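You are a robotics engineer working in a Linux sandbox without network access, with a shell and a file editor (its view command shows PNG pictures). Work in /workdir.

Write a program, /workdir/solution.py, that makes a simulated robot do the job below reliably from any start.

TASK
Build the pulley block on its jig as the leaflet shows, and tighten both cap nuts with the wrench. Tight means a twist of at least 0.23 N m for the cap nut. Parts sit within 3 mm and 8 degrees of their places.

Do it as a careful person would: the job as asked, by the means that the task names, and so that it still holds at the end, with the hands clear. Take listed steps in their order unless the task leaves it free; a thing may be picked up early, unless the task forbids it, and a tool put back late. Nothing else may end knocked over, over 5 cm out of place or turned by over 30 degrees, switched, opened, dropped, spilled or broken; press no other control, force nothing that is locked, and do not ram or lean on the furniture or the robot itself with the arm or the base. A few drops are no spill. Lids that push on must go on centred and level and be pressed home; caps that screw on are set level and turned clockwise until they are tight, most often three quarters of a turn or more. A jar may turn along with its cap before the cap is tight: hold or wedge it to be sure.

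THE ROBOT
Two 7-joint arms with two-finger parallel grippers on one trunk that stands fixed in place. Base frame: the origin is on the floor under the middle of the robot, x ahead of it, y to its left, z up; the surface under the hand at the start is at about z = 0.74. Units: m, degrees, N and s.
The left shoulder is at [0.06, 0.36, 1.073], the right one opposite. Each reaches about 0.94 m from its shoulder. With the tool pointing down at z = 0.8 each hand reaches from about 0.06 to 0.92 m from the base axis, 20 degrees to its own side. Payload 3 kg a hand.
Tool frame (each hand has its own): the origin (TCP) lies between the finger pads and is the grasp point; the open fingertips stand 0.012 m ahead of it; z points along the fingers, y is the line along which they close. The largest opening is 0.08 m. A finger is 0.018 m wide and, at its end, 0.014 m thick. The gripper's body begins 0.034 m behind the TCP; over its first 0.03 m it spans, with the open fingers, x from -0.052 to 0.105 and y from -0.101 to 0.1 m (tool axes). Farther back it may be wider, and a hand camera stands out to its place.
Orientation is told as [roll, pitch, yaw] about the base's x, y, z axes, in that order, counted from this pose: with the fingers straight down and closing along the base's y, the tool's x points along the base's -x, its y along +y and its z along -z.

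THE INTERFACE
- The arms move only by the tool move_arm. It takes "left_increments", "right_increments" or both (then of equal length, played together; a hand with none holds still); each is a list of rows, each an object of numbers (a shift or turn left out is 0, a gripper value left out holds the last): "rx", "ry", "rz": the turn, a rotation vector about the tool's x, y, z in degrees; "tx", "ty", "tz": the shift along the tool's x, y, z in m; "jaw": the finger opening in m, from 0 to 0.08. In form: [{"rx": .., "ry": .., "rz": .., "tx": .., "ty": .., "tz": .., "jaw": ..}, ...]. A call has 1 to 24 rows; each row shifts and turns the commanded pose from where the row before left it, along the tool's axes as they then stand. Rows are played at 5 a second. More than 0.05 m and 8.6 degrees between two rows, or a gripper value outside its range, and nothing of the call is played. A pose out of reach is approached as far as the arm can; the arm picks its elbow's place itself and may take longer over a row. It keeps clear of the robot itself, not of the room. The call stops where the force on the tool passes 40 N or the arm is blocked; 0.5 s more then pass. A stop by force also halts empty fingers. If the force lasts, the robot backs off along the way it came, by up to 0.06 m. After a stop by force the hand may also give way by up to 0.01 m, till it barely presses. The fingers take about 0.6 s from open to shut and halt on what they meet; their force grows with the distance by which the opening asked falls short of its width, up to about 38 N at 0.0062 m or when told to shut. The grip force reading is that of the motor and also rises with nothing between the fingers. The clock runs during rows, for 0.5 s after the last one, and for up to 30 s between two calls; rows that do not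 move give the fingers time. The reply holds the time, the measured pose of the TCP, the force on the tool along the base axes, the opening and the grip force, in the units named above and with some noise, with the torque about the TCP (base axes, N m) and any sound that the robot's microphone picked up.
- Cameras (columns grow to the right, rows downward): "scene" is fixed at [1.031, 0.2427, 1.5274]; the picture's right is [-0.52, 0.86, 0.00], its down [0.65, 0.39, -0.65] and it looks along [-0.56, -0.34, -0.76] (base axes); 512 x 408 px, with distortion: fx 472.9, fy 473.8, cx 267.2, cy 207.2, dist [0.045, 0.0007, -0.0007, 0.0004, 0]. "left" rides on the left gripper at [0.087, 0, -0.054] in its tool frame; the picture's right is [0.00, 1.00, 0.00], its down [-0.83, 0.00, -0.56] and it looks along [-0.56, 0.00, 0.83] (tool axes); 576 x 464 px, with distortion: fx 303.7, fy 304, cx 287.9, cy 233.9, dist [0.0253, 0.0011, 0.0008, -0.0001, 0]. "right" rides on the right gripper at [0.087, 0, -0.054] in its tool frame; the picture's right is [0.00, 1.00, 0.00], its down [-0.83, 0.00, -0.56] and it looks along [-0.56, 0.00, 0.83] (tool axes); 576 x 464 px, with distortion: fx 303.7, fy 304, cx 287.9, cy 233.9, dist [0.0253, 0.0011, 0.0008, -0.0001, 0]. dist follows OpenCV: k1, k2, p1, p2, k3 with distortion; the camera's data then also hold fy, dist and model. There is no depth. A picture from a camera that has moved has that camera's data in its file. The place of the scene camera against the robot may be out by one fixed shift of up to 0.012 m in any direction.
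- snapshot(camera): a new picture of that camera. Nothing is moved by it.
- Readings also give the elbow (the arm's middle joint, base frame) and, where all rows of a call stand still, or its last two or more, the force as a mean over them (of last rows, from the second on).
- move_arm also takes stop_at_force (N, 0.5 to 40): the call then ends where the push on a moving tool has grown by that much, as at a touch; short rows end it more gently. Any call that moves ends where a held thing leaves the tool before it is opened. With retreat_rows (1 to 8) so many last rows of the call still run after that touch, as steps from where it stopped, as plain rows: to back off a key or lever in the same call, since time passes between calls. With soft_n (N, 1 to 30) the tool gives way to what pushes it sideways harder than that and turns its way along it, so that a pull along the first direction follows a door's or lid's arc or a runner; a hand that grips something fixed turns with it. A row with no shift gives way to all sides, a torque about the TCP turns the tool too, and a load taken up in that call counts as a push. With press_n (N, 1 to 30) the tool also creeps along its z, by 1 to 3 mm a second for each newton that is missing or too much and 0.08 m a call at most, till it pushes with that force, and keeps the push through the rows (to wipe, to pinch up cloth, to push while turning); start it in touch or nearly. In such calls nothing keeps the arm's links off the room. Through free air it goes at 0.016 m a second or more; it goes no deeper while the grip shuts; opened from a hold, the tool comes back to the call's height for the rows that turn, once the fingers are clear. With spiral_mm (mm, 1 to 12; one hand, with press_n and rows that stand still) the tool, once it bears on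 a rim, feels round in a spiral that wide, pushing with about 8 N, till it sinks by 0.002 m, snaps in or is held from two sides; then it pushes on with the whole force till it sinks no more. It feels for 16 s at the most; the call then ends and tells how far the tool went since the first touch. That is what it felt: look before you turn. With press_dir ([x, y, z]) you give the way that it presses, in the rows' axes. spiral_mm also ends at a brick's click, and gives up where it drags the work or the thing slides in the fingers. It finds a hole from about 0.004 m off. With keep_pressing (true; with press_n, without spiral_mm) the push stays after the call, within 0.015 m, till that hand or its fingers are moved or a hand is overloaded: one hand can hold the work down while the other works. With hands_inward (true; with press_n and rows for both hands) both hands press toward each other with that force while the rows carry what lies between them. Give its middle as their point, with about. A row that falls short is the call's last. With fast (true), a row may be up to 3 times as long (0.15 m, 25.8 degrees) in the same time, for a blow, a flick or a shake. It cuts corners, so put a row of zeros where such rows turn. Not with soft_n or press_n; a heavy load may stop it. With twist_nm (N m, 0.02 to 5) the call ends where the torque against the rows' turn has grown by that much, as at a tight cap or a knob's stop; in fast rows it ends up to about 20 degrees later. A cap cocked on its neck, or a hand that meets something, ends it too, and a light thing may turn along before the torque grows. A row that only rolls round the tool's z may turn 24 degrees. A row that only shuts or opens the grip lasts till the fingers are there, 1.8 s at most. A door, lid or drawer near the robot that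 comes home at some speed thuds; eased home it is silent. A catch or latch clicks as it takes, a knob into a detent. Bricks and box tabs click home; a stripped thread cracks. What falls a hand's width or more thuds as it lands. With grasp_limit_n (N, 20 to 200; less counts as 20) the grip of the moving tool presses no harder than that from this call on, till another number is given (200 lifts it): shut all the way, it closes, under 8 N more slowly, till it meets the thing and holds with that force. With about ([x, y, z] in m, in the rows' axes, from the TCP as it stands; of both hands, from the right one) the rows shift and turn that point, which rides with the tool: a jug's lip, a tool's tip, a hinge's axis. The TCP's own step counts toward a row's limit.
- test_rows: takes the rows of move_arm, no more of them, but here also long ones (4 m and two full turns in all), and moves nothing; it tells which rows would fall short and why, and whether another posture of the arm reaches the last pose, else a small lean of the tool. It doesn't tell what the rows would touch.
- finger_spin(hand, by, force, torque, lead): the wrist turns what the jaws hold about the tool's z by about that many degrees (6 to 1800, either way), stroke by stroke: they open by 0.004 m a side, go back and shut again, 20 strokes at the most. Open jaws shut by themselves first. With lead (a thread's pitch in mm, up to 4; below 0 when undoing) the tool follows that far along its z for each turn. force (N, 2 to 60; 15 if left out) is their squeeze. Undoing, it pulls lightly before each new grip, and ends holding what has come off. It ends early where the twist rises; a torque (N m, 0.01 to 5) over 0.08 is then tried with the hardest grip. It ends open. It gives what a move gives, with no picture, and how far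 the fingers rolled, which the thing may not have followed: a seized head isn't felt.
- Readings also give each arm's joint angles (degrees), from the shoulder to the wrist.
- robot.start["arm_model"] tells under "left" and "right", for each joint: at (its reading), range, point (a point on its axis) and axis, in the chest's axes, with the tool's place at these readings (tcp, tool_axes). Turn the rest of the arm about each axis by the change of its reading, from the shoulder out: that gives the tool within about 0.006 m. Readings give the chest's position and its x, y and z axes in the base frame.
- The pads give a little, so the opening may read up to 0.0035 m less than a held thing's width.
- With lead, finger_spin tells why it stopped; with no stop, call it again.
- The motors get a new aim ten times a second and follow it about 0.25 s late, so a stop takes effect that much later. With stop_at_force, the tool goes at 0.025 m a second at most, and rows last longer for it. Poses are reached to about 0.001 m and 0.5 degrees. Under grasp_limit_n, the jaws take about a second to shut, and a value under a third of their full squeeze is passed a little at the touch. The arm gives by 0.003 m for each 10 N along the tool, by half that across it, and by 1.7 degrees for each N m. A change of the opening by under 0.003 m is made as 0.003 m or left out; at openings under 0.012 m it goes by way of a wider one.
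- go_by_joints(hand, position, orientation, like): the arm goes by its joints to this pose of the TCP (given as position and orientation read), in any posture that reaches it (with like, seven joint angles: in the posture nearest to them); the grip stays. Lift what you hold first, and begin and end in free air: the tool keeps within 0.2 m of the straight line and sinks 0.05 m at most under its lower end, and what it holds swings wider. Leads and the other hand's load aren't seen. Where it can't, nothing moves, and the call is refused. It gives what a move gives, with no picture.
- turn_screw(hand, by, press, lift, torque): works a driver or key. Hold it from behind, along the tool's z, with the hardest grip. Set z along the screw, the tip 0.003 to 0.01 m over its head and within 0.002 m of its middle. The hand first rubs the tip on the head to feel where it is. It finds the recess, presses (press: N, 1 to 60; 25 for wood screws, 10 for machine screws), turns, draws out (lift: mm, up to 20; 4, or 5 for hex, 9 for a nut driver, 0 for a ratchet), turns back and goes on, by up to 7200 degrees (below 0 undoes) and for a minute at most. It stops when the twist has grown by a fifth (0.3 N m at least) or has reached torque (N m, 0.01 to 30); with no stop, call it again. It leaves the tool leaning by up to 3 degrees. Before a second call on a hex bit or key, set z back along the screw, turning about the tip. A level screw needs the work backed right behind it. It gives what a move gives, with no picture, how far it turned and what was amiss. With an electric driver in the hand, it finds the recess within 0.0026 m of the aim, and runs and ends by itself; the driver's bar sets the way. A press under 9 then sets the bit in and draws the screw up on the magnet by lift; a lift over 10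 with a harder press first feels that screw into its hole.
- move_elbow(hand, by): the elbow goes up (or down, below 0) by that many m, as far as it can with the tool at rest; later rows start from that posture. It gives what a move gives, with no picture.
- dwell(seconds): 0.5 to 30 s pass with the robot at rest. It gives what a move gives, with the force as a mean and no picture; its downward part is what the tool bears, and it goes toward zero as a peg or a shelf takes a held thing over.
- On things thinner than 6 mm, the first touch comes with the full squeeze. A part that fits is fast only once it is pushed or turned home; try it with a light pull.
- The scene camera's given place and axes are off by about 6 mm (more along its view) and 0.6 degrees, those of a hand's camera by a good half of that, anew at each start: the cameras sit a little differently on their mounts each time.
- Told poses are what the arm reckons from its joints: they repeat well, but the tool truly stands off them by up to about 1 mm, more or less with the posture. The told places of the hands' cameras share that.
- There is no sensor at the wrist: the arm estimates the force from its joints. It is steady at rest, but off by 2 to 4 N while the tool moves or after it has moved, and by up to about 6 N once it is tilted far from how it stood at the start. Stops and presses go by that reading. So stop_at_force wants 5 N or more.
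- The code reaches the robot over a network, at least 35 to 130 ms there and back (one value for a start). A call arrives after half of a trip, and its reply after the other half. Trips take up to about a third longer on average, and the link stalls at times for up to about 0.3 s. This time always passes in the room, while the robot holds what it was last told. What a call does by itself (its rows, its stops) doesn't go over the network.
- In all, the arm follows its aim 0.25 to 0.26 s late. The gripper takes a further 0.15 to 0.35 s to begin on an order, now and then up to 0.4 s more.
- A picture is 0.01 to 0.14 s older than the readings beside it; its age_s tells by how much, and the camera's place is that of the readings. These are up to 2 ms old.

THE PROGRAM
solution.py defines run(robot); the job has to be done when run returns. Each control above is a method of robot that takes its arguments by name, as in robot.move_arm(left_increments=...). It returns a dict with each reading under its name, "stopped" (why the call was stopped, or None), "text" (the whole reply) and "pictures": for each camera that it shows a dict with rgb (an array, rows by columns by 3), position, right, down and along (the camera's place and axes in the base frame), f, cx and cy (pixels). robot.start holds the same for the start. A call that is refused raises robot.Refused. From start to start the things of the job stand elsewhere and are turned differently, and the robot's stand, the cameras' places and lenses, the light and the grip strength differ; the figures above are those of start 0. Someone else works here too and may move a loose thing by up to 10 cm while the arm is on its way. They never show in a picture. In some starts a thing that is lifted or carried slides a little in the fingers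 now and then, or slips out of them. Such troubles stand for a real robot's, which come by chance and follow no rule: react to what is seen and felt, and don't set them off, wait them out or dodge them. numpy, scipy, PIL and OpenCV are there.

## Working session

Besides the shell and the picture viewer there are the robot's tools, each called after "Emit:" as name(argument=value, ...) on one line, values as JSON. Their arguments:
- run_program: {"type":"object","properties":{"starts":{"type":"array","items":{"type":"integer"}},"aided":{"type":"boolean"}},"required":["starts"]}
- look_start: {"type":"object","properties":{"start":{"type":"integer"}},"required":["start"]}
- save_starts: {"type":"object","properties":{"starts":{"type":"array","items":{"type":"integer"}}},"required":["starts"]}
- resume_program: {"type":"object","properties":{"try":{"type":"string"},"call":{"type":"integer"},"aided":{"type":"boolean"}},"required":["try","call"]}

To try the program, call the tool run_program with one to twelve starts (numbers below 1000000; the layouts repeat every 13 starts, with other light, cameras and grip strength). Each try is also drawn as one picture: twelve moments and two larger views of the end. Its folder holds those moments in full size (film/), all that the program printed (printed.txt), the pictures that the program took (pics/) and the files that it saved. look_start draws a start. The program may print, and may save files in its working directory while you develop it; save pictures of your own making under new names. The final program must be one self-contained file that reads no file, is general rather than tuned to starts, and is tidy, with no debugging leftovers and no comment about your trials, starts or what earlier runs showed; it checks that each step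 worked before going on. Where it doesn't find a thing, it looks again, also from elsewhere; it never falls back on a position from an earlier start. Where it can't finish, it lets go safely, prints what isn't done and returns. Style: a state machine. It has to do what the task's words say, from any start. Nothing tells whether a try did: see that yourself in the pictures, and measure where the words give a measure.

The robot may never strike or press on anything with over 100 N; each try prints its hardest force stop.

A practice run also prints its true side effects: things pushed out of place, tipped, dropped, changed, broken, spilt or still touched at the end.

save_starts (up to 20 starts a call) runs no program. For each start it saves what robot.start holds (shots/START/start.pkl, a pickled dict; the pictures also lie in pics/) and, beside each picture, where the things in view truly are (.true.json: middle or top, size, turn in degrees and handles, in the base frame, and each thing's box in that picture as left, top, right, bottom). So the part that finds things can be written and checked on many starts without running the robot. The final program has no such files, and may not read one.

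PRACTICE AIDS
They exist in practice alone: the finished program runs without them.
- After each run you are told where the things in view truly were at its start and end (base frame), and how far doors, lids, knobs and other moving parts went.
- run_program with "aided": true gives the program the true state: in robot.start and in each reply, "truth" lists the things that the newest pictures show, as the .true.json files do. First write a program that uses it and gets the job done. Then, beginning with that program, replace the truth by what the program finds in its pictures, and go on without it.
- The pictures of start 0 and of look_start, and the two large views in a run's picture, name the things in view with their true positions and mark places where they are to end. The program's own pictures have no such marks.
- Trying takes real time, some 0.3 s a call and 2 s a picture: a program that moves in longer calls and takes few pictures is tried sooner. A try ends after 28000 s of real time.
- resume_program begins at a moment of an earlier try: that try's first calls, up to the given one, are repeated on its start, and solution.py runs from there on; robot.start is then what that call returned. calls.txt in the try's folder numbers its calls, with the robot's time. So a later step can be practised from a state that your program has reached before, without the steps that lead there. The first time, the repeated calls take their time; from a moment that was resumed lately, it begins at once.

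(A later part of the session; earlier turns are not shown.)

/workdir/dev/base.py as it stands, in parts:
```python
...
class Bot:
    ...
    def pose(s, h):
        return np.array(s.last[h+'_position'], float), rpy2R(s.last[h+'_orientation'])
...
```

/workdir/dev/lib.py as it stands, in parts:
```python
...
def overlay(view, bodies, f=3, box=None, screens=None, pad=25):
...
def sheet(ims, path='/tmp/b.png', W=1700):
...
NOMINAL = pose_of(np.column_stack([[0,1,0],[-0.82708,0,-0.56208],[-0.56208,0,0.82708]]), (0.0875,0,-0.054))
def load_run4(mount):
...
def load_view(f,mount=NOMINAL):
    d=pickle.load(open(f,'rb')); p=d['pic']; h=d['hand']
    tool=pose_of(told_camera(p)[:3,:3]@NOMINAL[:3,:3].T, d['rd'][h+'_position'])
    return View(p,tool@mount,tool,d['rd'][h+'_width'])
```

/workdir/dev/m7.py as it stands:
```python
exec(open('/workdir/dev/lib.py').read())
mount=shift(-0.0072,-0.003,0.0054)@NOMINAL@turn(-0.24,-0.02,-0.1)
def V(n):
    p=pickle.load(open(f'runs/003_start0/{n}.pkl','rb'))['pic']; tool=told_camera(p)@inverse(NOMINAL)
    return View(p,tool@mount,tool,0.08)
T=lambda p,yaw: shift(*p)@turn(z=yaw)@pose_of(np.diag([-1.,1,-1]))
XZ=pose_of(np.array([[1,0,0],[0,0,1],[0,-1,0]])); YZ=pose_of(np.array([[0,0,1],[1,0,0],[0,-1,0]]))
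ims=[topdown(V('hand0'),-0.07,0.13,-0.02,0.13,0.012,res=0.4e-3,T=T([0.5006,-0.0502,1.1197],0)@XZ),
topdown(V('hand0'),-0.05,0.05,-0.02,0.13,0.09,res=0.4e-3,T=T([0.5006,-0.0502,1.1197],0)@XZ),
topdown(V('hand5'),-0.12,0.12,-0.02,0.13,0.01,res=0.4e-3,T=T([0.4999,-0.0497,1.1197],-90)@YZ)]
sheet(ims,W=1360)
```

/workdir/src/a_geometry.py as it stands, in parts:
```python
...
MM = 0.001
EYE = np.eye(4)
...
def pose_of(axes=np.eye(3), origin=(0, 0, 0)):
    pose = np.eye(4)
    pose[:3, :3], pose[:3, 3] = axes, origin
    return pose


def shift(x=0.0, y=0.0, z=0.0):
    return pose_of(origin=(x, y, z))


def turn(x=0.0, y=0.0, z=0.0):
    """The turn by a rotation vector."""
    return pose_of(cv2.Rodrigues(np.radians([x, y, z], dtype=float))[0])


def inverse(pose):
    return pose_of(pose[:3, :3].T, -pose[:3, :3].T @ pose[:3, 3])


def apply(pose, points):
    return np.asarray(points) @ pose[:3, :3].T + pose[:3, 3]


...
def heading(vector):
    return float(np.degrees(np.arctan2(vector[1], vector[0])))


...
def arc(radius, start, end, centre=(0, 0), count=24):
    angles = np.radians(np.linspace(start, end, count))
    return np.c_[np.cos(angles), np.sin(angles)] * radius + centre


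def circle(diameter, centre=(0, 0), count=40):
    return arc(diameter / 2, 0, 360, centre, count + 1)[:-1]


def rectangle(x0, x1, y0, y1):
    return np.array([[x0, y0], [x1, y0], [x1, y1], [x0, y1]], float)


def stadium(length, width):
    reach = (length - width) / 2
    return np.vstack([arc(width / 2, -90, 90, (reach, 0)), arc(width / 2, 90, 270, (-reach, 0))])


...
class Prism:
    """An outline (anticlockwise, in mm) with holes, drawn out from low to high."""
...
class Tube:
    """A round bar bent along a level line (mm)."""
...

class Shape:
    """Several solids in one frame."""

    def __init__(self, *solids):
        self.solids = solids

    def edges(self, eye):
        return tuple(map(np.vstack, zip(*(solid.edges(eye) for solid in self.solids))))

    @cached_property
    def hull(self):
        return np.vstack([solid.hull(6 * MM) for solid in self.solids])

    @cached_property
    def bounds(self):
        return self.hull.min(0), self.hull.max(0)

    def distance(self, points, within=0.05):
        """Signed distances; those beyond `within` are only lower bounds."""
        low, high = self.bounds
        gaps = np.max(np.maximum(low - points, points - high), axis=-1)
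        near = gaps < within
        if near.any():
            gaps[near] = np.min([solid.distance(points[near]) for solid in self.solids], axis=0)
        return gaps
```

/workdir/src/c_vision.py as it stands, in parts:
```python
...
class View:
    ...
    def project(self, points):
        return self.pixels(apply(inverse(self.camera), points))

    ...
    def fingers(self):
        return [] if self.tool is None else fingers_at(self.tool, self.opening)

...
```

```bash
cd /workdir; cat src/b_shapes.py; cat src/c_vision.py; cat dev/lib.py; cat dev/base.py
```

```text
FINGER = Shape(Prism(np.array([[0,12],[0,-9],[8,-20],[16,-40],[28,-40],[16,-9],[14,12]])[::-1]*[1,1], -10, 10))
def fingers_at(tool, opening):
    return [(FINGER, tool@turn(z=a)@shift(y=opening/2)@pose_of(np.array([[0,0,1],[1,0,0],[0,1,0]]))) for a in (0,180)]


# ---------------------------------------------------------------------------
# Pictures, and fitting shapes to their edges
# ---------------------------------------------------------------------------

SIGHT_STEPS = 0.7 * MM * 1.22 ** np.arange(27)


class View:
    """A picture and the pose of its camera."""

    def __init__(self, picture, camera, tool=None, opening=None):
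        self.rgb = np.asarray(picture["rgb"], np.float32)
        self.smooth = cv2.GaussianBlur(self.rgb, (0, 0), 0.8)
        self.size = np.array(self.rgb.shape[1::-1])
        self.focal = np.array([picture["f"], picture.get("fy", picture["f"])], float)
        self.centre = np.array([picture["cx"], picture["cy"]], float)
        self.lens = np.array(picture.get("dist", np.zeros(5)), float)
        self.camera, self.tool, self.opening = camera, tool, opening

    def pixels(self, points):
        """Where points that are given in the camera's frame show."""
        flat = np.clip(points[..., :2] / np.maximum(points[..., 2:], 1e-3), -3, 3)
        x, y = flat[..., 0], flat[..., 1]
        k1, k2, p1, p2, k3 = self.lens
        r2 = x * x + y * y
        gain = 1 + r2 * (k1 + r2 * (k2 + r2 * k3))
        bent = np.stack([x * gain + 2 * p1 * x * y + p2 * (r2 + 2 * x * x),
                         y * gain + 2 * p2 * x * y + p1 * (r2 + 2 * y * y)], -1)
        return bent * self.focal + self.centre

    def project(self, points):
        return self.pixels(apply(inverse(self.camera), points))

    def on_level(self, pixels, height):
        """The points at this height that show at these pixels."""
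        flat = (np.asarray(pixels, float) - self.centre) / self.focal
        rays = np.concatenate([flat, np.ones_like(flat[..., :1])], -1)
        for _ in range(4):
            rays[..., :2] += flat - (self.pixels(rays) - self.centre) / self.focal
        rays = rays @ self.camera[:3, :3].T
        eye = self.camera[:3, 3]
        return eye + rays * ((height - eye[2]) / np.minimum(rays[..., 2:], -1e-3))

    def inside(self, pixels, border=3):
        return np.all((pixels > border) & (pixels < self.size - 1 - border), axis=-1)

    def fingers(self):
        return [] if self.tool is None else fingers_at(self.tool, self.opening)

    @cached_property
    def contrast(self):
        """For each pixel, how the colour changes: the terms xx, xy, yy."""
        dx, dy = (cv2.Sobel(self.smooth, -1, *order) / 8 for order in ((1, 0), (0, 1)))
        return np.dstack([np.sum(a * b, -1) for a, b in ((dx, dx), (dx, dy), (dy, dy))])

    @cached_property
    def grain(self):
        """The change of colour per pixel that noise and wood grain make."""
        return float(np.sqrt(np.median(self.contrast[..., 0] + self.contrast[..., 2]))) + 0.3


def sample(image, pixels):
    flat = pixels.reshape(len(pixels), -1, 2).astype(np.float32)
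    values = cv2.remap(image, flat, None, cv2.INTER_LINEAR, borderMode=cv2.BORDER_REPLICATE)
    return values.reshape(*pixels.shape[:-1], *image.shape[2:])


def hidden(points, eye, bodies, depth=0.3 * MM):
    """Which points have one of the bodies (shape, pose) between them and the eye."""
    sight = points[:, None] + unit(eye - points)[:, None] * SIGHT_STEPS[:, None]
    covered = np.zeros(len(points), bool)
    for shape, pose in bodies:
        covered |= (shape.distance(apply(inverse(pose), sight), 2 * MM) < -depth).any(1)
    return covered


def visible_edges(view, shape, pose, screens=()):
    """Edge points in sight (shape's frame), their pixels and their normals in the picture."""
    eye = view.camera[:3, 3]
    points, ways = shape.edges(apply(inverse(pose), eye))
    placed = apply(pose, points)
    pixels = view.project(placed)
    runs = view.project(apply(pose, points + ways * MM)) - pixels
    keep = view.inside(pixels) & (np.linalg.norm(runs, axis=1) > 0.1)
    keep[keep] = ~hidden(placed[keep], eye, [(shape, pose)])
    keep[keep] = ~hidden(placed[keep], eye, screens, depth=0.0)
    return points[keep], pixels[keep], unit(runs[keep, ::-1] * [1, -1])


def nearest_edges(view, pixels, normals, span):
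    """For each pixel: how far along its normal the picture has an edge, and how clear that is."""
    steps = np.arange(-span - 1.5, span + 1.6, 0.5)
    lines = pixels[:, None] + normals[:, None] * steps[:, None]
    beside = normals[:, None, ::-1] * [1.2, -1.2]
    colours = sum(sample(view.smooth, lines + k * beside) for k in (-1, 0, 1)) / 3
    change = np.linalg.norm(colours[:, 2:] - colours[:, :-2], axis=-1)
    before, middle, after = change[:, :-2], change[:, 1:-1], change[:, 2:]
    clear = middle ** 2 / (middle ** 2 + (3 * view.grain) ** 2)
    merit = np.sqrt(middle) * clear * np.exp(-0.5 * (steps[2:-2] / (0.6 * span)) ** 2)
    merit *= (middle >= before) & (middle >= after)
    best = np.arange(len(pixels)), merit.argmax(1)
    bend = np.maximum(2 * middle[best] - before[best] - after[best], 1e-6)
    offsets = steps[2:-2][best[1]] + np.clip(0.25 * (after[best] - before[best]) / bend, -0.5, 0.5)
    return offsets, clear[best] * (merit[best] > 0)


def fit(arrange, spread, spans=(6, 4, 3, 2, 2)):
    """Finds the parameters with which shapes lie on the edges of pictures.

    arrange(parameters) lists (view, camera, shape, pose, screens); spread tells how far each
    parameter may be from zero. Returns the parameters and the share of edges that were found.
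    """
    spread = np.asarray(spread, float)
    free = np.flatnonzero(spread)
    values, share = np.zeros(len(spread)), 0.0
    for span in spans:
        found = []
        for view, camera, shape, pose, screens in arrange(values):
            view.camera = camera
            points, pixels, normals = visible_edges(view, shape, pose, screens)
            offsets, clear = (nearest_edges(view, pixels, normals, span) if len(points)
                              else np.zeros((2, 0)))
            found.append((points, normals, np.sum(pixels * normals, 1) + offsets, clear))
        clear = np.concatenate([entry[3] for entry in found])
        if len(clear) < 8:
            return values, 0.0

        def misses(trial):
            return np.concatenate([
                np.sum(view.pixels(apply(inverse(camera) @ pose, points)) * normals, 1) - aims
                for (view, camera, _, pose, _), (points, normals, aims, _)
                in zip(arrange(trial), found)])

        miss = misses(values)
        slopes = np.stack([(misses(values + 0.01 * row) - miss) / 0.01
                           for row in np.diag(spread)[free]], 1)
        step = np.zeros(len(free))
        for width in (span, span / 2, span / 3, span / 3):
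            weights = clear / (1 + ((miss + slopes @ step) / width) ** 2) ** 2
            step = -np.linalg.solve(slopes.T * weights @ slopes + np.eye(len(free)),
                                    slopes.T @ (weights * miss) + values[free] / spread[free])
        values[free] += step * spread[free]
        share = float(np.mean(clear * np.exp(-0.5 * (miss + slopes @ step) ** 2)))
    return values, share
"""Loads the source parts for offline work."""
import glob, pickle, json, sys, time
for _f in sorted(glob.glob('/workdir/src/[a-y]_*.py')):
    exec(compile(open(_f).read(), _f, 'exec'))
def told_camera(p):
    return pose_of(Rotation.from_matrix(np.column_stack([p['right'],p['down'],p['along']])).as_matrix(), p['position'])
def read_tool(rd,h):
    return pose_of(Rotation.from_euler('xyz',rd[h+'_orientation'],degrees=True).as_matrix()@np.diag([-1.,1,-1]), rd[h+'_position'])
def overlay(view, bodies, f=3, box=None, screens=None, pad=25):
    px=[visible_edges(view,s,p,view.fingers() if screens is None else screens)[1] for s,p in bodies]
    allp=np.vstack(px)
    if box is None:
        if not len(allp): return np.zeros((10,10,3),np.uint8)
        lo=np.maximum(allp.min(0)-pad,0).astype(int); hi=np.minimum(allp.max(0)+pad,view.size).astype(int)
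    else: lo,hi=np.array(box[:2]),np.array(box[2:])
    im=cv2.resize(view.rgb[lo[1]:hi[1],lo[0]:hi[0]].astype(np.uint8),None,fx=f,fy=f,interpolation=cv2.INTER_CUBIC)
    cols=[(0,255,0),(0,255,255),(255,0,255),(255,255,255),(60,120,255)]
    for k,p in enumerate(px):
        for q in p: cv2.circle(im,tuple(np.round(((q-lo+0.5)*f-0.5)*16).astype(int).tolist()),int(16*(1.0 if f>=2 else 0.6)),cols[k%5],-1,cv2.LINE_AA,4)
    return im[::-1,::-1]
def sheet(ims, path='/tmp/b.png', W=1700):
    rows=[];cur=[];w=0
    for im in ims:
        im=im[:,:W]
        if w+im.shape[1]>W: rows.append(cur);cur=[];w=0
        cur.append(im);w+=im.shape[1]
    rows.append(cur); out=[]
    for r in rows:
        h=max(i.shape[0] for i in r); o=np.zeros((h,W,3),np.uint8);x=0
        for i in r: o[:i.shape[0],x:x+i.shape[1]]=i; x+=i.shape[1]
        out.append(o)
    cv2.imwrite(path,np.vstack(out)[:,:,::-1])
NOMINAL = pose_of(np.column_stack([[0,1,0],[-0.82708,0,-0.56208],[-0.56208,0,0.82708]]), (0.0875,0,-0.054))
def load_run4(mount):
    import re
    V=[]
    for l in open('/workdir/runs/004_start0/printed.txt'):
        m=re.match(r'v(\d+) \S+ (\[.*?\]) (\[.*?\])',l)
        if m:
            p=pickle.load(open('/workdir/runs/004_start0/v%02d.pkl'%int(m[1]),'rb'))['pic']
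            tool=pose_of(told_camera(p)[:3,:3]@NOMINAL[:3,:3].T, eval(m[2]))
            V.append(View(p,tool@mount,tool,0.08))
    return V
np.set_printoptions(precision=4,suppress=True,linewidth=160)
def topdown(v,x0,x1,y0,y1,z,res=0.25e-3,T=EYE,grid=0.01):
    xs=np.arange(x0,x1,res); ys=np.arange(y1,y0,-res)
    P=np.stack([*np.meshgrid(xs,ys),np.full((len(ys),len(xs)),z)],-1)
    im=cv2.remap(v.rgb,v.project(apply(T,P)).astype(np.float32),None,cv2.INTER_CUBIC).clip(0,255).astype(np.uint8)
    if grid:
        for x in np.arange(np.ceil(x0/grid)*grid,x1,grid):
            for y in np.arange(np.ceil(y0/grid)*grid,y1,grid):
                c=(int(round((x-x0)/res)),int(round((y1-y)/res))); cv2.circle(im,c,1,(0,255,0),-1)
            cv2.putText(im,'%d'%round(x*1000),(int((x-x0)/res)-10,10),0,0.33,(0,255,255))
        for y in np.arange(np.ceil(y0/grid)*grid,y1,grid): cv2.putText(im,'%d'%round(y*1000),(0,int((y1-y)/res)+3),0,0.33,(0,255,255))
    return im
from scipy.optimize import least_squares
def fit_shape(build, p0, sig, V, spans=(6,4,3,2,2), verbose=True):
    """build(p dict) -> (list of (shape,pose), mount or None)"""
    names=list(p0); x=np.array([p0[k] for k in names],float); x0=x.copy(); sg=np.array([sig.get(k,sig.get('*',1.0)) for k in names])
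    def allpts(x):
        bodies,mount=build(dict(zip(names,x))); out=[]
        for v,eye in zip(V,eyes):
            cam=v.camera if mount is None else v.tool@mount
            for s,p in bodies:
                p=p(v) if callable(p) else p
                pts,ways=s.edges(apply(inverse(p),eye)); out.append((v,cam,s,p,pts,ways))
        return out
    for span in spans:
        bodies,mount=build(dict(zip(names,x)))
        if mount is not None:
            for v in V: v.camera=v.tool@mount
        eyes=[v.camera[:3,3].copy() for v in V]
        meas=[]
        for v,cam,s,p,pts,ways in allpts(x):
            P=apply(p,pts); px=v.project(P); runs=v.project(apply(p,pts+ways*MM))-px
            keep=v.inside(px)&(np.linalg.norm(runs,axis=1)>0.1)
            others=[(s2,p2(v) if callable(p2) else p2) for s2,p2 in bodies]
            keep[keep]=~hidden(P[keep],cam[:3,3],others+([] if callable(bodies[0][1]) else v.fingers()))
            if not keep.any(): meas.append((keep,np.zeros((0,2)),np.zeros(0),np.zeros(0))); continue
            n=unit(runs[keep,::-1]*[1,-1]); off,cl=nearest_edges(v,px[keep],n,span)
            meas.append((keep,n,(px[keep]*n).sum(1)+off,cl))
        def res(x):
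            r=[]
            for (v,cam,s,p,pts,ways),(k,n,a,c) in zip(allpts(x),meas):
                r.append((v.pixels(apply(inverse(cam)@p,pts[k]))*n).sum(1)-a if len(k)==len(pts) else np.full(len(a),np.nan))
            return np.concatenate(r)
        r=res(x); cl=np.concatenate([m[3] for m in meas]); J=[]
        for i in range(len(x)):
            e=np.zeros(len(x)); e[i]=1e-4
            d=(res(x+e)-r)/1e-4
            if not np.isfinite(d).all() or abs(d).max()>100: d=(r-res(x-e))/1e-4
            J.append(np.where(np.isfinite(d)&(abs(d)<100),d,0))
        J=np.array(J).T; st=np.zeros(len(x))
        for wd in (span,span/2,span/3,span/4):
            w=cl/(1+((r+J@st)/wd)**2)**2
            H=J.T*w@J+np.diag(1/sg**2)
            st=-np.linalg.solve(H,J.T@(w*r)+(x-x0)/sg**2)
        x=x+st
    if verbose: print({k:round(float(a),2) for k,a in zip(names,x)}, 'share %.2f'%np.mean(cl*np.exp(-.5*(r+J@st)**2)), 'rms %.2f'%np.sqrt((w*(r+J@st)**2).sum()/w.sum()))
    return dict(zip(names,x))
def load_view(f,mount=NOMINAL):
    d=pickle.load(open(f,'rb')); p=d['pic']; h=d['hand']
    tool=pose_of(told_camera(p)[:3,:3]@NOMINAL[:3,:3].T, d['rd'][h+'_position'])
    return View(p,tool@mount,tool,d['rd'][h+'_width'])
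import numpy as np, cv2, pickle, time
from scipy.spatial.transform import Rotation as Rot
R0 = np.diag([-1., 1., -1.])
def rpy2R(o): return Rot.from_euler('xyz', o, degrees=True).as_matrix() @ R0
class Bot:
    def __init__(s, robot):
        s.r = robot; s.last = robot.start; s.cmd={h:s.pose(h) for h in ('left','right')}
    def pose(s, h):
        return np.array(s.last[h+'_position'], float), rpy2R(s.last[h+'_orientation'])
    def rows(s, h, p, R, step=0.045, ang=8.0):
        p0, Ra = s.cmd[h]
        rv = Rot.from_matrix(Ra.T @ R).as_rotvec()
        n = int(max(1, np.ceil(np.linalg.norm(p-p0)/step), np.ceil(np.degrees(np.linalg.norm(rv))/ang)))
        out = []; Rc = Ra
        for i in range(n):
            t = Rc.T @ (p-p0)/n; w = np.degrees(rv)/n
            out.append(dict(tx=t[0], ty=t[1], tz=t[2], rx=w[0], ry=w[1], rz=w[2]))
            Rc = Rc @ Rot.from_rotvec(rv/n).as_matrix()
        return [{k: float(v) for k, v in r.items()} for r in out]
    def call(s, name, **kw):
        s.last = getattr(s.r, name)(**kw)
        return s.last
    def move(s, h, p, R, step=0.045, ang=8.0, jaw=None, **kw):
        rows = s.rows(h, np.array(p, float), R, step, ang)+[{},{},{}]
        if jaw is not None: rows[0]['jaw'] = jaw
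        s.cmd[h]=(np.array(p,float),R)
        for i in range(0, len(rows), 24):
            s.call('move_arm', **{h+'_increments': rows[i:i+24]}, **kw)
            if s.last['stopped']: s.cmd[h]=s.pose(h); break
        return s.last
    def snap(s, cam, name):
        pic = s.r.snapshot(camera=cam)['pictures'][cam]
        pickle.dump(dict(pic=pic, rd={k: v for k, v in s.last.items() if k != 'pictures'}, hand=cam), open(name+'.pkl', 'wb'))
        return pic
```

View /workdir/start0/pics/000_scene.png

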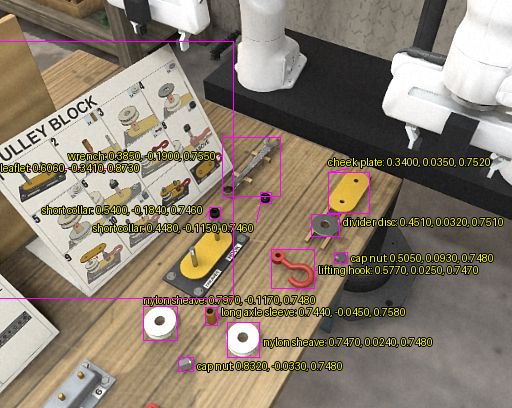

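```bash
cd /workdir; cat dev/m6.py; ls shots/0 shots/0/pics; cat shots/0/pics/*scene*.true.json | head -80; cat dev/e4.py
```

```text
exec(open('/workdir/dev/lib.py').read())
JIG=Shape(Prism(rectangle(-84,84,-44,44),0,8.2,shows='top',spacing=4),
      Prism(stadium(129.7,58),19.5,23.5,shows='top',spacing=3),
      *[Prism(rectangle(k*36-22,k*36+22,-43.6,-32.4),0,8.5,shows='top',spacing=3) for k in (-1,1)],
      *[Prism(circle(9.8,(k*36,0)),23.5,78,shows='sides',spacing=2) for k in (-1,1)],
      *[Prism(circle(7.9,(k*36,0)),78,79.1,shows='top',spacing=1) for k in (-1,1)])
ims=[]; R=[]
for run in ('005_start0','005_start13','005_start26'):
  for h in ('left','right'):
    V=[load_view(f) for f in sorted(glob.glob(f'runs/{run}/{h}*.pkl'))]
    M=lambda x: shift(*x[:3])@NOMINAL@turn(*x[3:6])
    J=lambda x: shift(0.6395+x[6],-0.13+x[7],0.74)@turn(z=180+x[8])
    best=None
    for a in (-0.008,0,0.008):
      for b in (-0.005,0,0.005):
        x0=np.r_[NOMINAL[:3,2]*a+[0,b,0],np.zeros(6)]
        x,sh=fit(lambda x:[(v,v.tool@M(x+x0),JIG,J(x+x0),v.fingers()) for v in V],[.008]*3+[.5]*3+[.001,.001,.3],spans=(12,8,6,4,3,2,2))
        if best is None or sh>best[0]: best=(sh,x+x0)
        if sh>0.7: break
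      if sh>0.7: break
    sh,x=best; print(run,h,'%.2f'%sh,x[:3]*1000,x[3:6],x[6:8]*1000,x[8])
    for v in V: v.camera=v.tool@M(x)
    def build(p):
        return [(Shape(Lines([[p['x1'],k*p['y1'],-4],[p['x1'],k*p['y1'],7]],[[p['x2'],k*1,p['z2']],[p['x2'],k*8.5,p['z2']]],[[-6,k*p['y3'],p['z3']],[6,k*p['y3'],p['z3']]],[[p['x4'],k*1,p['z4']],[p['x4'],k*7,p['z4']]],[[p['x5'],k*p['y5'],-3],[p['x5'],k*p['y5'],7]],spacing=0.5)),(lambda v,k=k: v.tool@shift(y=k*v.opening/2))) for k in (1,-1)],None
    p=fit_shape(build,dict(x1=9,y1=9.6,x2=9,z2=9.6,y3=8.3,z3=-5.4,x4=-9,z4=-5.4,x5=9,y5=14.6),{'*':2},[v for v in V if v.opening>0.01],spans=(6,4,3,2,2)); R.append(list(p.values()))
    v=V[2]; ims.append(overlay(v,[(s,f(v)) for s,f in build(p)[0]],2,screens=[],pad=10))
print(np.mean(R,0),np.std(R,0))
sheet(ims)
shots/0:
pics
start.pkl

shots/0/pics:
000_left.json
000_left.png
000_left.true.json
000_right.json
000_right.png
000_right.true.json
000_scene.json
000_scene.png
000_scene.true.json
{"time_s": 0.0, "things": [{"name": "long axle sleeve", "centre": [0.744, -0.045, 0.758], "size": [0.018, 0.017, 0.037], "yaw": -119.0, "tilt": 0, "foot_top_z": [0.74, 0.777], "box": [205, 307, 217, 325]}, {"name": "nylon sheave", "centre": [0.797, -0.117, 0.748], "size": [0.056, 0.056, 0.017], "yaw": 146.0, "tilt": 0, "foot_top_z": [0.74, 0.757], "box": [143, 306, 177, 340]}, {"name": "short collar", "centre": [0.448, -0.115, 0.746], "size": [0.022, 0.021, 0.012], "yaw": 88.0, "tilt": 0, "foot_top_z": [0.74, 0.752], "box": [260, 192, 271, 203]}, {"name": "nylon sheave", "centre": [0.747, 0.024, 0.748], "size": [0.056, 0.056, 0.017], "yaw": -42.0, "tilt": 0, "foot_top_z": [0.74, 0.757], "box": [227, 322, 259, 357]}, {"name": "short collar", "centre": [0.54, -0.184, 0.746], "size": [0.022, 0.021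, 0.012], "yaw": -81.0, "tilt": 0, "foot_top_z": [0.74, 0.752], "box": [209, 207, 220, 219]}, {"name": "divider disc", "centre": [0.451, 0.032, 0.751], "size": [0.057, 0.057, 0.003], "yaw": -180.0, "tilt": 0, "foot_top_z": [0.75, 0.753], "box": [311, 214, 339, 236]}, {"name": "cheek plate", "centre": [0.34, 0.035, 0.752], "size": [0.13, 0.058, 0.004], "yaw": 180.0, "tilt": 0, "foot_top_z": [0.75, 0.754], "box": [328, 172, 369, 213]}, {"name": "lifting hook", "centre": [0.577, 0.025, 0.747], "size": [0.104, 0.061, 0.018], "yaw": 79.0, "tilt": 0, "foot_top_z": [0.737, 0.756], "box": [271, 249, 314, 288]}, {"name": "cap nut", "centre": [0.505, 0.093, 0.748], "size": [0.017, 0.02, 0.021], "yaw": -44.0, "tilt": 90, "foot_top_z": [0.74, 0.757], "box": [334, 252, 347, 263]}, {"name": "cap nut", "centre": [0.832, -0.033, 0.748], "size": [0.017, 0.02, 0.021], "yaw": 145.0, "tilt": 90, "foot_top_z": [0.74, 0.757], "box": [178, 357, 193, 371]}, {"name": "leaflet", "centre": [0.606, -0.341, 0.873], "size": [0.42, 0.193, 0.265], "yaw": 175.0, "tilt": 0, "foot_top_z": [0.74, 1.005], "box": [-2, 41, 233, 298]}, {"name": "wrench", "centre": [0.385, -0.19, 0.755], "size": [0.215, 0.039, 0.011], "yaw": -180.0, "tilt": 2, "foot_top_z": [0.748, 0.761], "handles": [[0.384, -0.189, 0.755]], "box": [222, 137, 280, 196]}, {"name": "ignition lead boot", "centre": [0.565, -0.563, 0.747], "size": [0.016, 0.016, 0.054], "yaw": 180.0, "tilt": 90, "foot_top_z": [0.737, 0.758]}, {"name": "ignition lead boot", "centre": [0.625, -0.563, 0.747], "size": [0.016, 0.016, 0.054], "yaw": 180.0, "tilt": 90, "foot_top_z": [0.737, 0.758]}]}def run(robot):
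    b = Bot(robot); k=0
    out=open('log.txt','w')
    def S(h,p,o,jaw):
        nonlocal k
        b.move(h, p, rpy2R(o), jaw=jaw); b.call('dwell', seconds=0.5); b.snap(h, f'{h}{k:02d}'); k+=1
    def touch(h,x,y,z,tag):
        b.move(h,[x,y,z+0.012+0.006],rpy2R([0,0,-90]),jaw=0.0)
        b.move(h,[x,y,z+0.012-0.004],rpy2R([0,0,-90]),step=0.001,stop_at_force=6)
        print(h,tag,b.last[h+'_position'],b.last[h+'_wrist_force'],bool(b.last['stopped']),file=out)
        b.move(h,[x,y,0.86],rpy2R([0,0,-90]))
    for h,o,park in (('left','right',[0.35,-0.5,1.15]),('right','left',[0.35,0.4,1.1])):
        b.move(o,b.pose(o)[0]*[1,1,0]+[0,0,1.12],rpy2R([0,0,0])); b.move(o,park,rpy2R([0,0,0]))
        b.move(h,[0.6,-0.1,1.1],rpy2R([0,0,0]))
        for yaw,jaw in ((0,0.08),(-45,0.06),(-90,0.04),(-135,0.08)): S(h,[0.635,-0.12,0.87],[0,0,yaw],jaw)
        S(h,[0.635,-0.12,0.92],[0,0,-90],0.08)
        S(h,[0.60,-0.12,0.92],[0,0,-90],0.02)
        S(h,[0.66,-0.08,0.92],[0,0,-90],0.0)
        touch(h,0.64,-0.06,0.74,'table'); touch(h,0.64,-0.13,0.7635+0.012,'above plate') if 0 else None
        touch(h,0.604,-0.13,0.819,'stud')
```

```bash
cd /workdir; grep -n "def build" -A14 dev/m3.py dev/m4.py dev/m5.py dev/m7.py | cut -c1-330 | head -120
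```

```text
(no output)
```

```bash
cd /workdir; tail -n 40 dev/m2.py dev/m3.py dev/m4.py dev/m5.py dev/m7.py | cut -c1-420
```

```text
==> dev/m2.py <==
exec(open('/workdir/dev/lib.py').read())
mount=shift(-0.0076,-0.0024,0.006)@NOMINAL@turn(-0.13,-0.19,0)
V=load_run4(mount)
def build(p):
    s=Shape(Prism(rectangle(-p['bl']/2,p['bl']/2,-p['bw']/2,p['bw']/2),0,p['bh'],shows='top',spacing=4),
      Prism(stadium(p['pl'],p['pw']),p['ph']-4,p['ph'],shows='top',spacing=3),
      *[Prism(rectangle(k*p['lx']-p['ll']/2,k*p['lx']+p['ll']/2,p['l0'],p['l1']),0,p['bh']+0.2,shows='top',spacing=3) for k in (-1,1)],
      *[Prism(circle(p['sd'],(k*p['sx'],0)),p['ph'],p['sh']-1,shows='sides',spacing=2) for k in (-1,1)],
      *[Prism(circle(p['td'],(k*p['sx'],0)),p['sh']-1,p['sh'],shows='top',spacing=1) for k in (-1,1)])
    m=shift(p['mx']*MM,p['my']*MM,p['mz']*MM)@NOMINAL@turn(p['ra'],p['rb'],p['rc'])
    return [(s,shift(p['x']*MM,p['y']*MM,0.74)@turn(z=p['yaw']))],m
p0=dict(x=640,y=-130,yaw=180,bl=168,bw=88,bh=7,pl=130,pw=58,ph=23,lx=36,ll=44,l0=-43,l1=-31,sd=10,sx=36,sh=76,td=8.4,mx=-7.6,my=-2.4,mz=6,ra=-.13,rb=-.19,rc=0)
U=V[:8]+[V[33]]
p=fit_shape(build,p0,{'*':3,'mz':0.001},U,spans=(8,6,4,3,2,2))
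b,m=build(p)
sheet([overlay(v,b,2.4) for v in U[:6]])

==> dev/m3.py <==
exec(open('/workdir/dev/lib.py').read())
mount=shift(-0.00696,-0.00292,0.006)@NOMINAL@turn(-0.33,-0.03,-0.14)
V=load_run4(mount)
P=lambda p,z=0.74: shift(p['x']*MM,p['y']*MM,z)@turn(z=p.get('yaw',0))
ims=[]
def go(name,build,p0,idx,show,f=3,sig={'*':3},spans=(8,6,4,3,2,2)):
    print(name,end=' '); U=[V[i] for i in idx]; p=fit_shape(lambda p:(build(p),None),p0,sig,U,spans=spans)
    for i in show: ims.append(overlay(V[i],build(p),f,pad=8))
go('sheave',lambda p:[(Shape(Prism(circle(p['d']),p['h']-p['t'],p['h'],[circle(p['hole'])],shows='top'),Prism(circle(p['d']),0,p['t'],shows='top'),Prism(circle(46),0,p['h']-1,shows='')),P(p))],dict(x=747,y=24,d=56,h=17,hole=18,t=3),[29,30,31,32],[31],2)
go('sleeve',lambda p:[(Shape(Prism(circle(p['d']),0,p['h'],[circle(p['hole'])],spacing=1)),P(p))],dict(x=744,y=-45,d=17.5,h=37,hole=12),[29,30,31,32],[30])
go('collar',lambda p:[(Shape(Prism(circle(p['d']),0,p['h'],[circle(p['hole'])],spacing=1)),P(p))],dict(x=448,y=-115,d=21.5,h=12,hole=11),[21,22,28,23],[21],4)
go('disc',lambda p:[(Shape(Prism(circle(p['d']),p['h']-3,p['h'],[circle(p['hole'])],shows='top')),P(p))],dict(x=451,y=32,d=57,h=13,hole=19),[14,15,16,17],[16],2)
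go('plate',lambda p:[(Shape(Prism(stadium(p['l'],p['w']),p['h']-4,p['h'],[circle(p['hole'],(k*p['s'],0)) for k in (-1,1)],shows='top')),P(p))],dict(x=340,y=35,yaw=0,l=130,w=58,h=14,hole=11,s=36),[18,19,20],[19],1.5)
hexa=lambda af: circle(af/np.cos(np.pi/6),count=6)
go('nut',lambda p:[(Shape(Prism(hexa(p['af']),0,p['h'],[circle(p['hole'])],spacing=1),Prism(circle(p['d1']),p['h'],p['h1'],shows='top sides',spacing=1),Prism(circle(p['d2']),p['h1'],p['h2'],shows='top',spacing=1)),P(p,0.7485)@turn(x=90)@shift(z=-0.0105))],dict(x=505,y=93,yaw=46,af=17,h=16,hole=10,d1=16.5,h1=18.5,d2=11,h2=21),[12,13,14,15,16,17,9,10],[13,14,17,16],3)
sheet(ims)
ims=[topdown(V[i],0.53,0.62,-0.04,0.09,0.7465,res=0.2e-3) for i in (9,10,8)]
sheet(ims,'/tmp/c.png',1400)

==> dev/m4.py <==
exec(open('/workdir/dev/lib.py').read())
mount=shift(-0.00696,-0.00292,0.0052)@NOMINAL@turn(-0.33,-0.03,-0.14)
V=load_run4(mount)
P=lambda p,z=0.74: shift(p['x']*MM,p['y']*MM,z)@turn(z=p.get('yaw',0))
ims=[]
def go(name,build,p0,idx,show,f=3,sig={'*':3},spans=(8,6,4,3,2,2)):
    print(name,end=' '); U=[V[i] for i in idx]; p=fit_shape(lambda p:(build(p),None),p0,sig,U,spans=spans)
    for i in show: ims.append(overlay(V[i],build(p),f,pad=8))
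def hook(p):
    line=np.vstack([[[12,0],[p['k'],0]],arc(p['r'],p['a0'],p['a1'],(p['c'],p['cy']),16)])
    return [(Shape(Prism(circle(p['d']),0,p['h'],[circle(p['hole'])],shows='top sides',spacing=1.5),Tube(line,p['th'],p['td'])),P(p)@turn(y=p['pitch'])@turn(x=p['roll']))]
go('hook',hook,dict(x=567.5,y=-11,yaw=78,pitch=0,roll=0,d=27,h=13,hole=11.5,k=32,r=21,a0=130,a1=-120,c=59,cy=0,th=6.5,td=12),[8,9,10,11,15],[9,11],1.7,sig={'*':3,'th':0.3,'cy':0.01})
def wrench(p):
    xs=np.array([13,25,60,110,140,165]); ws=np.array([p['w%d'%i] for i in range(6)])/2
    handle=np.vstack([np.c_[xs,-ws],np.c_[xs,ws][::-1]])
    head=np.vstack([arc(p['hr'],50,310,(0,0),20),[[p['tip'],-8.6],[p['thr'],-8.6],[p['thr']-4,0],[p['thr'],8.6],[p['tip'],8.6]]])
    a=np.radians(p['ha']); head=head@np.array([[np.cos(a),np.sin(a)],[-np.sin(a),np.cos(a)]])+[p['hx'],0]
    return [(Shape(Prism(circle(p['d']),-p['t']/2,p['t']/2,[circle(p['hole'])],shows='top',spacing=1),Prism(circle(p['d2']),-p['t']/2,p['t']/2-1,[circle(20)],shows='bottom sides',spacing=1),Prism(handle,-2.5,p['ht'],shows='top'),Prism(head,-3.5,p['et'],shows='top',spacing=1.5)),P(p,p['z']*MM)@turn(y=p['pitch']))]
go('wrench',wrench,dict(x=478,y=-190,z=755.5,yaw=180,pitch=0,d=26,d2=27,t=11,hole=19,w0=16,w1=15,w2=15,w3=16,w4=18,w5=24,ht=2,et=3.5,hr=18.5,hx=183,ha=-15,tip=17,thr=-2),[23,24,25,27,28,21,26],[24,28],2.6,sig={'*':2,'z':0.3,'pitch':0.5})
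sheet(ims)
ims=[topdown(V[i],0.24,0.54,0.0,0.07,0.750,res=0.3e-3) for i in (19,16)]
ims+=[topdown(V[i],0.36,0.84,-0.30,-0.20,0.740,res=0.4e-3) for i in (33,34)]
sheet(ims,'/tmp/c.png',1250)

==> dev/m5.py <==
exec(open('/workdir/dev/m4.py').read().split('def hook')[0])
def hook(p):
    line=np.vstack([[[p['k'],p['ky']]],arc(p['r'],p['a0'],p['a1'],(p['c'],p['cy']),16)])
    return [(Shape(Prism(circle(p['d']),0,p['h'],[circle(p['hole'])],spacing=1.5),Tube(line,6.5,p['td']),Tube([[12,0],[p['k'],0]],6.5,p['sd'])),P(p))]
go('hook',hook,dict(x=567.5,y=-11,yaw=78,d=27,h=13,hole=11.5,k=32,ky=0,r=21,a0=130,a1=-120,c=59,cy=0,td=12,sd=11),[8,9,10,11,15],[9,11],1.7,sig={'*':3})
def wrench(p):
    xs=np.array([13,25,60,110,140,165]); ws=np.array([p['w%d'%i] for i in range(6)])/2
    handle=np.vstack([np.c_[xs,-ws],np.c_[xs,ws][::-1]])
    head=np.vstack([arc(p['hr'],50,310,(0,0),20),[[p['tip'],-8.6],[p['thr'],-8.6],[p['thr']-4,0],[p['thr'],8.6],[p['tip'],8.6]]])
    a=np.radians(p['ha']); head=head@np.array([[np.cos(a),np.sin(a)],[-np.sin(a),np.cos(a)]])+[p['hx'],0]
    return [(Shape(Prism(circle(p['d']),-p['t']/2,p['t']/2,[circle(p['hole'])],shows='top',spacing=1),Prism(circle(p['d2']),-p['t']/2,p['t']/2-1,[circle(20)],shows='bottom sides',spacing=1),Prism(handle,-2.5,p['ht'],shows='top'),Prism(head,-3.5,p['et'],shows='top',spacing=1.5)),P(p,p['z']*MM)@turn(y=p['pitch']))]
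go('wrench',wrench,dict(x=478,y=-190,z=755.5,yaw=180,pitch=0,d=26,d2=27,t=11,hole=19,w0=16,w1=15,w2=15,w3=16,w4=18,w5=24,ht=2,et=3.5,hr=18.5,hx=183,ha=15,tip=17,thr=-2),[23,24,25,27,28,21,26],[24],1.7,sig={'*':2,'z':0.3,'pitch':0.5})
def leaf(p):
    return [(Shape(Prism(rectangle(-p['w']/2,p['w']/2,0,p['h']),-3,0,shows='top',spacing=6)),P(p,p['z']*MM)@turn(x=p['lean']))]
go('leaf',leaf,dict(x=614,y=-245,z=743,yaw=175,w=420,h=296,lean=62),[33,34,35,5,6,28,23,2,3,24],[34,35],0.8,sig={'*':5},spans=(20,12,8,6,4,3,2))
sheet(ims)
v=V[20]
ims=[]
for v in (V[20],V[12]):
  ims+=[topdown(v,0.030,0.066,-0.016,0.02,0.009,res=0.09e-3,T=v.tool@pose_of(np.array([[0,0,1],[k,0,0],[0,-1,0]])),grid=0.005) for k in (1,-1)]
sheet(ims,'/tmp/c.png',1650)

==> dev/m7.py <==
exec(open('/workdir/dev/lib.py').read())
mount=shift(-0.0072,-0.003,0.0054)@NOMINAL@turn(-0.24,-0.02,-0.1)
def V(n):
    p=pickle.load(open(f'runs/003_start0/{n}.pkl','rb'))['pic']; tool=told_camera(p)@inverse(NOMINAL)
    return View(p,tool@mount,tool,0.08)
T=lambda p,yaw: shift(*p)@turn(z=yaw)@pose_of(np.diag([-1.,1,-1]))
XZ=pose_of(np.array([[1,0,0],[0,0,1],[0,-1,0]])); YZ=pose_of(np.array([[0,0,1],[1,0,0],[0,-1,0]]))
ims=[topdown(V('hand0'),-0.07,0.13,-0.02,0.13,0.012,res=0.4e-3,T=T([0.5006,-0.0502,1.1197],0)@XZ),
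topdown(V('hand0'),-0.05,0.05,-0.02,0.13,0.09,res=0.4e-3,T=T([0.5006,-0.0502,1.1197],0)@XZ),
topdown(V('hand5'),-0.12,0.12,-0.02,0.13,0.01,res=0.4e-3,T=T([0.4999,-0.0497,1.1197],-90)@YZ)]
sheet(ims,W=1360)
```

```bash
cd /workdir; python - <<'EOF'
s=open('src/a_geometry.py').read()
s=s.replace('''class Shape:
    """Several solids in one frame."""
''','''class Placed:
    """A solid at a pose of its own."""

    def __init__(self, solid, pose):
        self.solid, self.pose, self.back = solid, pose, inverse(pose)

    def edges(self, eye):
        points, ways = self.solid.edges(apply(self.back, eye))
        return apply(self.pose, points), ways @ self.pose[:3, :3].T

    def distance(self, points):
        return self.solid.distance(apply(self.back, points))

    def hull(self, spacing):
        return apply(self.pose, self.solid.hull(spacing))


class Shape:
    """Several solids in one frame."""
''')
open('src/a_geometry.py','w').write(s)
EOF
cat > src/b_shapes.py <<'EOF'


# ---------------------------------------------------------------------------
# The shapes of the things (mm). A part's origin is the middle of its underside.
# ---------------------------------------------------------------------------

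TABLE = 0.74
STUD_SPAN = 36 * MM
STUD_TOP = 79.3 * MM
ALONG_X = pose_of(np.array([[0, 0, 1], [1, 0, 0], [0, 1, 0]]))     # outline in y and z
ALONG_Y = pose_of(np.array([[1, 0, 0], [0, 0, -1], [0, 1, 0]]))    # outline in x and z


def ring(diameter, hole, low, high, **options):
    return Prism(circle(diameter), low, high, [circle(hole)], **options)


def hexagon(across_flats):
    return circle(across_flats / np.cos(np.pi / 6), count=6)


def wrench_shape():
    along = np.array([12, 25, 60, 110, 140, 165])
    half = np.array([16.5, 14.1, 14.75, 15.6, 18.3, 23.1]) / 2
    handle = np.vstack([np.c_[along, -half], np.c_[along, half][::-1]])
    slot = [[17.1, -8.6], [-3.3, -8.6], [-7.3, 0], [-3.3, 8.6], [17.1, 8.6]]
    head = Prism(np.vstack([arc(19.1, 50, 310), slot]), 0, 7.7, shows="top")
    return Shape(ring(26.2, 18.7, -6, 6, shows="top sides", spacing=1),
                 Prism(handle, -2.6, 2.4, shows="top"),
                 Placed(head, shift(182.3 * MM) @ turn(z=17.6)))


JIG = Shape(
    Prism(rectangle(-84, 84, -44, 44), 0, 8.2, shows="top", spacing=4),
    Prism(stadium(129.7, 58), 8.2, 23.5, shows="top", spacing=3),
    *[Prism(rectangle(x - 22, x + 22, -43.6, -32.4), 0, 8.5, shows="top", spacing=3)
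      for x in (-36, 36)],
    *[Prism(circle(9.8, (x, 0)), 23.5, 78, shows="sides") for x in (-36, 36)],
    *[Prism(circle(7.9, (x, 0)), 78, 79.1, shows="top", spacing=1) for x in (-36, 36)])
LEAFLET = Shape(Placed(Prism(rectangle(-210, 210, 0, 300), -3, 0, shows="top", spacing=6),
                       shift(z=6 * MM) @ turn(x=59.7)))
SLEEVE = Shape(ring(17.8, 11.5, 0, 36.4, spacing=1))
SHEAVE = Shape(ring(56.2, 18.5, 13.9, 16.4, shows="top"), ring(46, 18.5, 0, 14, shows=""),
               Prism(circle(56.2), 0, 2.5, shows="top"))
DISC = Shape(ring(55.8, 20.1, 0, 3, shows="top"))
COLLAR = Shape(ring(21.7, 11.4, 0, 11.6, spacing=1))
HOOK = Shape(ring(27.2, 11.3, 0, 13, spacing=1.5),
             Tube(np.vstack([[[12, 0], [33, 0]], arc(20.8, 132.5, -117.5, (60.3, -2.1))]), 6.5, 12))
PLATE = Shape(Prism(stadium(130.2, 58.2), 0, 4, [circle(10.7, (x, 0)) for x in (-36, 36)],
                    shows="top"))
NUT = Shape(Prism(hexagon(16.8), 0, 16.9, [circle(10.3)], spacing=1),
            Prism(circle(15), 16.9, 18.5, shows="top", spacing=1),
            Prism(circle(8.2), 18.5, 21.4, shows="top", spacing=1))
WRENCH = wrench_shape()

FINGER = Shape(Placed(Prism([[0, 10], [0, -6], [3, -12], [6, -36], [27, -36], [25, -24], [14.5, -4],
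                             [14.5, 10]], -9, 9), ALONG_X))


def fingers_at(tool, opening):
    return [(FINGER, tool @ turn(z=side) @ shift(y=opening / 2)) for side in (0, 180)]
EOF
cat > dev/t1.py <<'EOF'
exec(open('/workdir/dev/lib.py').read())
mount=shift(-0.0072,-0.003,0.0054)@NOMINAL@turn(-0.24,-0.02,-0.1)
V=load_run4(mount)
def go(name,shape,pose,idx,tail=EYE):
    P=lambda x: pose@shift(x[0],x[1])@turn(z=x[2])@tail
    x,sh=fit(lambda x:[(V[i],V[i].camera,shape,P(x),V[i].fingers()) for i in idx],[.003,.003,5],spans=(8,6,4,3,2,2))
    p=pose@shift(x[0],x[1])@turn(z=x[2])
    print(name,p[:3,3],'%.1f'%heading(p[:,0]),'%.2f'%sh)
    return overlay(V[idx[0]],[(shape,P(x))],1.5,pad=8)
T=lambda x,y,z=0.74,yaw=0: shift(x,y,z)@turn(z=yaw)
ims=[go('jig',JIG,T(.6395,-.13,yaw=180),range(8)),
go('sheave',SHEAVE,T(.747,.024),[29,30,31,32]),go('sheave',SHEAVE,T(.797,-.117),[29,30,31,32,33]),go('sleeve',SLEEVE,T(.744,-.045),[30,29,31,32]),
go('collar',COLLAR,T(.448,-.115),[21,22,28,23]),go('collar',COLLAR,T(.54,-.184),[21,22,28,23,24]),go('disc',DISC,T(.451,.032,.75),[16,14,15,17]),
go('plate',PLATE,T(.34,.035,.75),[19,18,20]),go('hook',HOOK,T(.5675,-.011,yaw=78),[9,8,10,11,15]),
go('nut',NUT,T(.505,.093,.7485,46),[13,12,14,15,16,17],turn(x=90)@shift(z=-.0105)),
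go('nut',NUT,T(.832,-.033,.7485,235),[29,30,31,32],turn(x=90)@shift(z=-.0105)),
go('wrench',WRENCH,T(.4776,-.1897,.7549,180),[24,23,25,27,28],turn(y=1.2))]
# finger mask
for f in ('left00','left02','left06'):
    v=load_view(f'runs/005_start0/{f}.pkl',mount)
    im=v.rgb.astype(np.uint8).copy()
    for s,p in v.fingers():
        for q in v.project(apply(p,s.solids[0].hull(0.002))): cv2.circle(im,tuple(int(a) for a in q),1,(0,255,0),-1)
    ims.append(im[250:])
sheet(ims,W=1750)
EOF
python dev/t1.py
```

```text
jig [ 0.6394 -0.1302  0.74  ] -179.9 0.81
sheave [0.7469 0.0239 0.74  ] 1.2 0.86
sheave [ 0.7972 -0.1174  0.74  ] 0.2 0.80
sleeve [ 0.7436 -0.0458  0.74  ] -0.9 0.66
collar [ 0.4475 -0.1147  0.74  ] -2.8 0.64
collar [ 0.5396 -0.1839  0.74  ] -1.1 0.67
disc [0.45   0.0327 0.75  ] 1.2 0.70
plate [0.3394 0.0352 0.75  ] 0.1 0.85
hook [ 0.5669 -0.0121  0.74  ] 79.0 0.59
nut [0.5046 0.0934 0.7485] 46.5 0.54
nut [ 0.832  -0.034   0.7485] -125.8 0.53
wrench [ 0.4774 -0.1896  0.7549] 179.8 0.64
```

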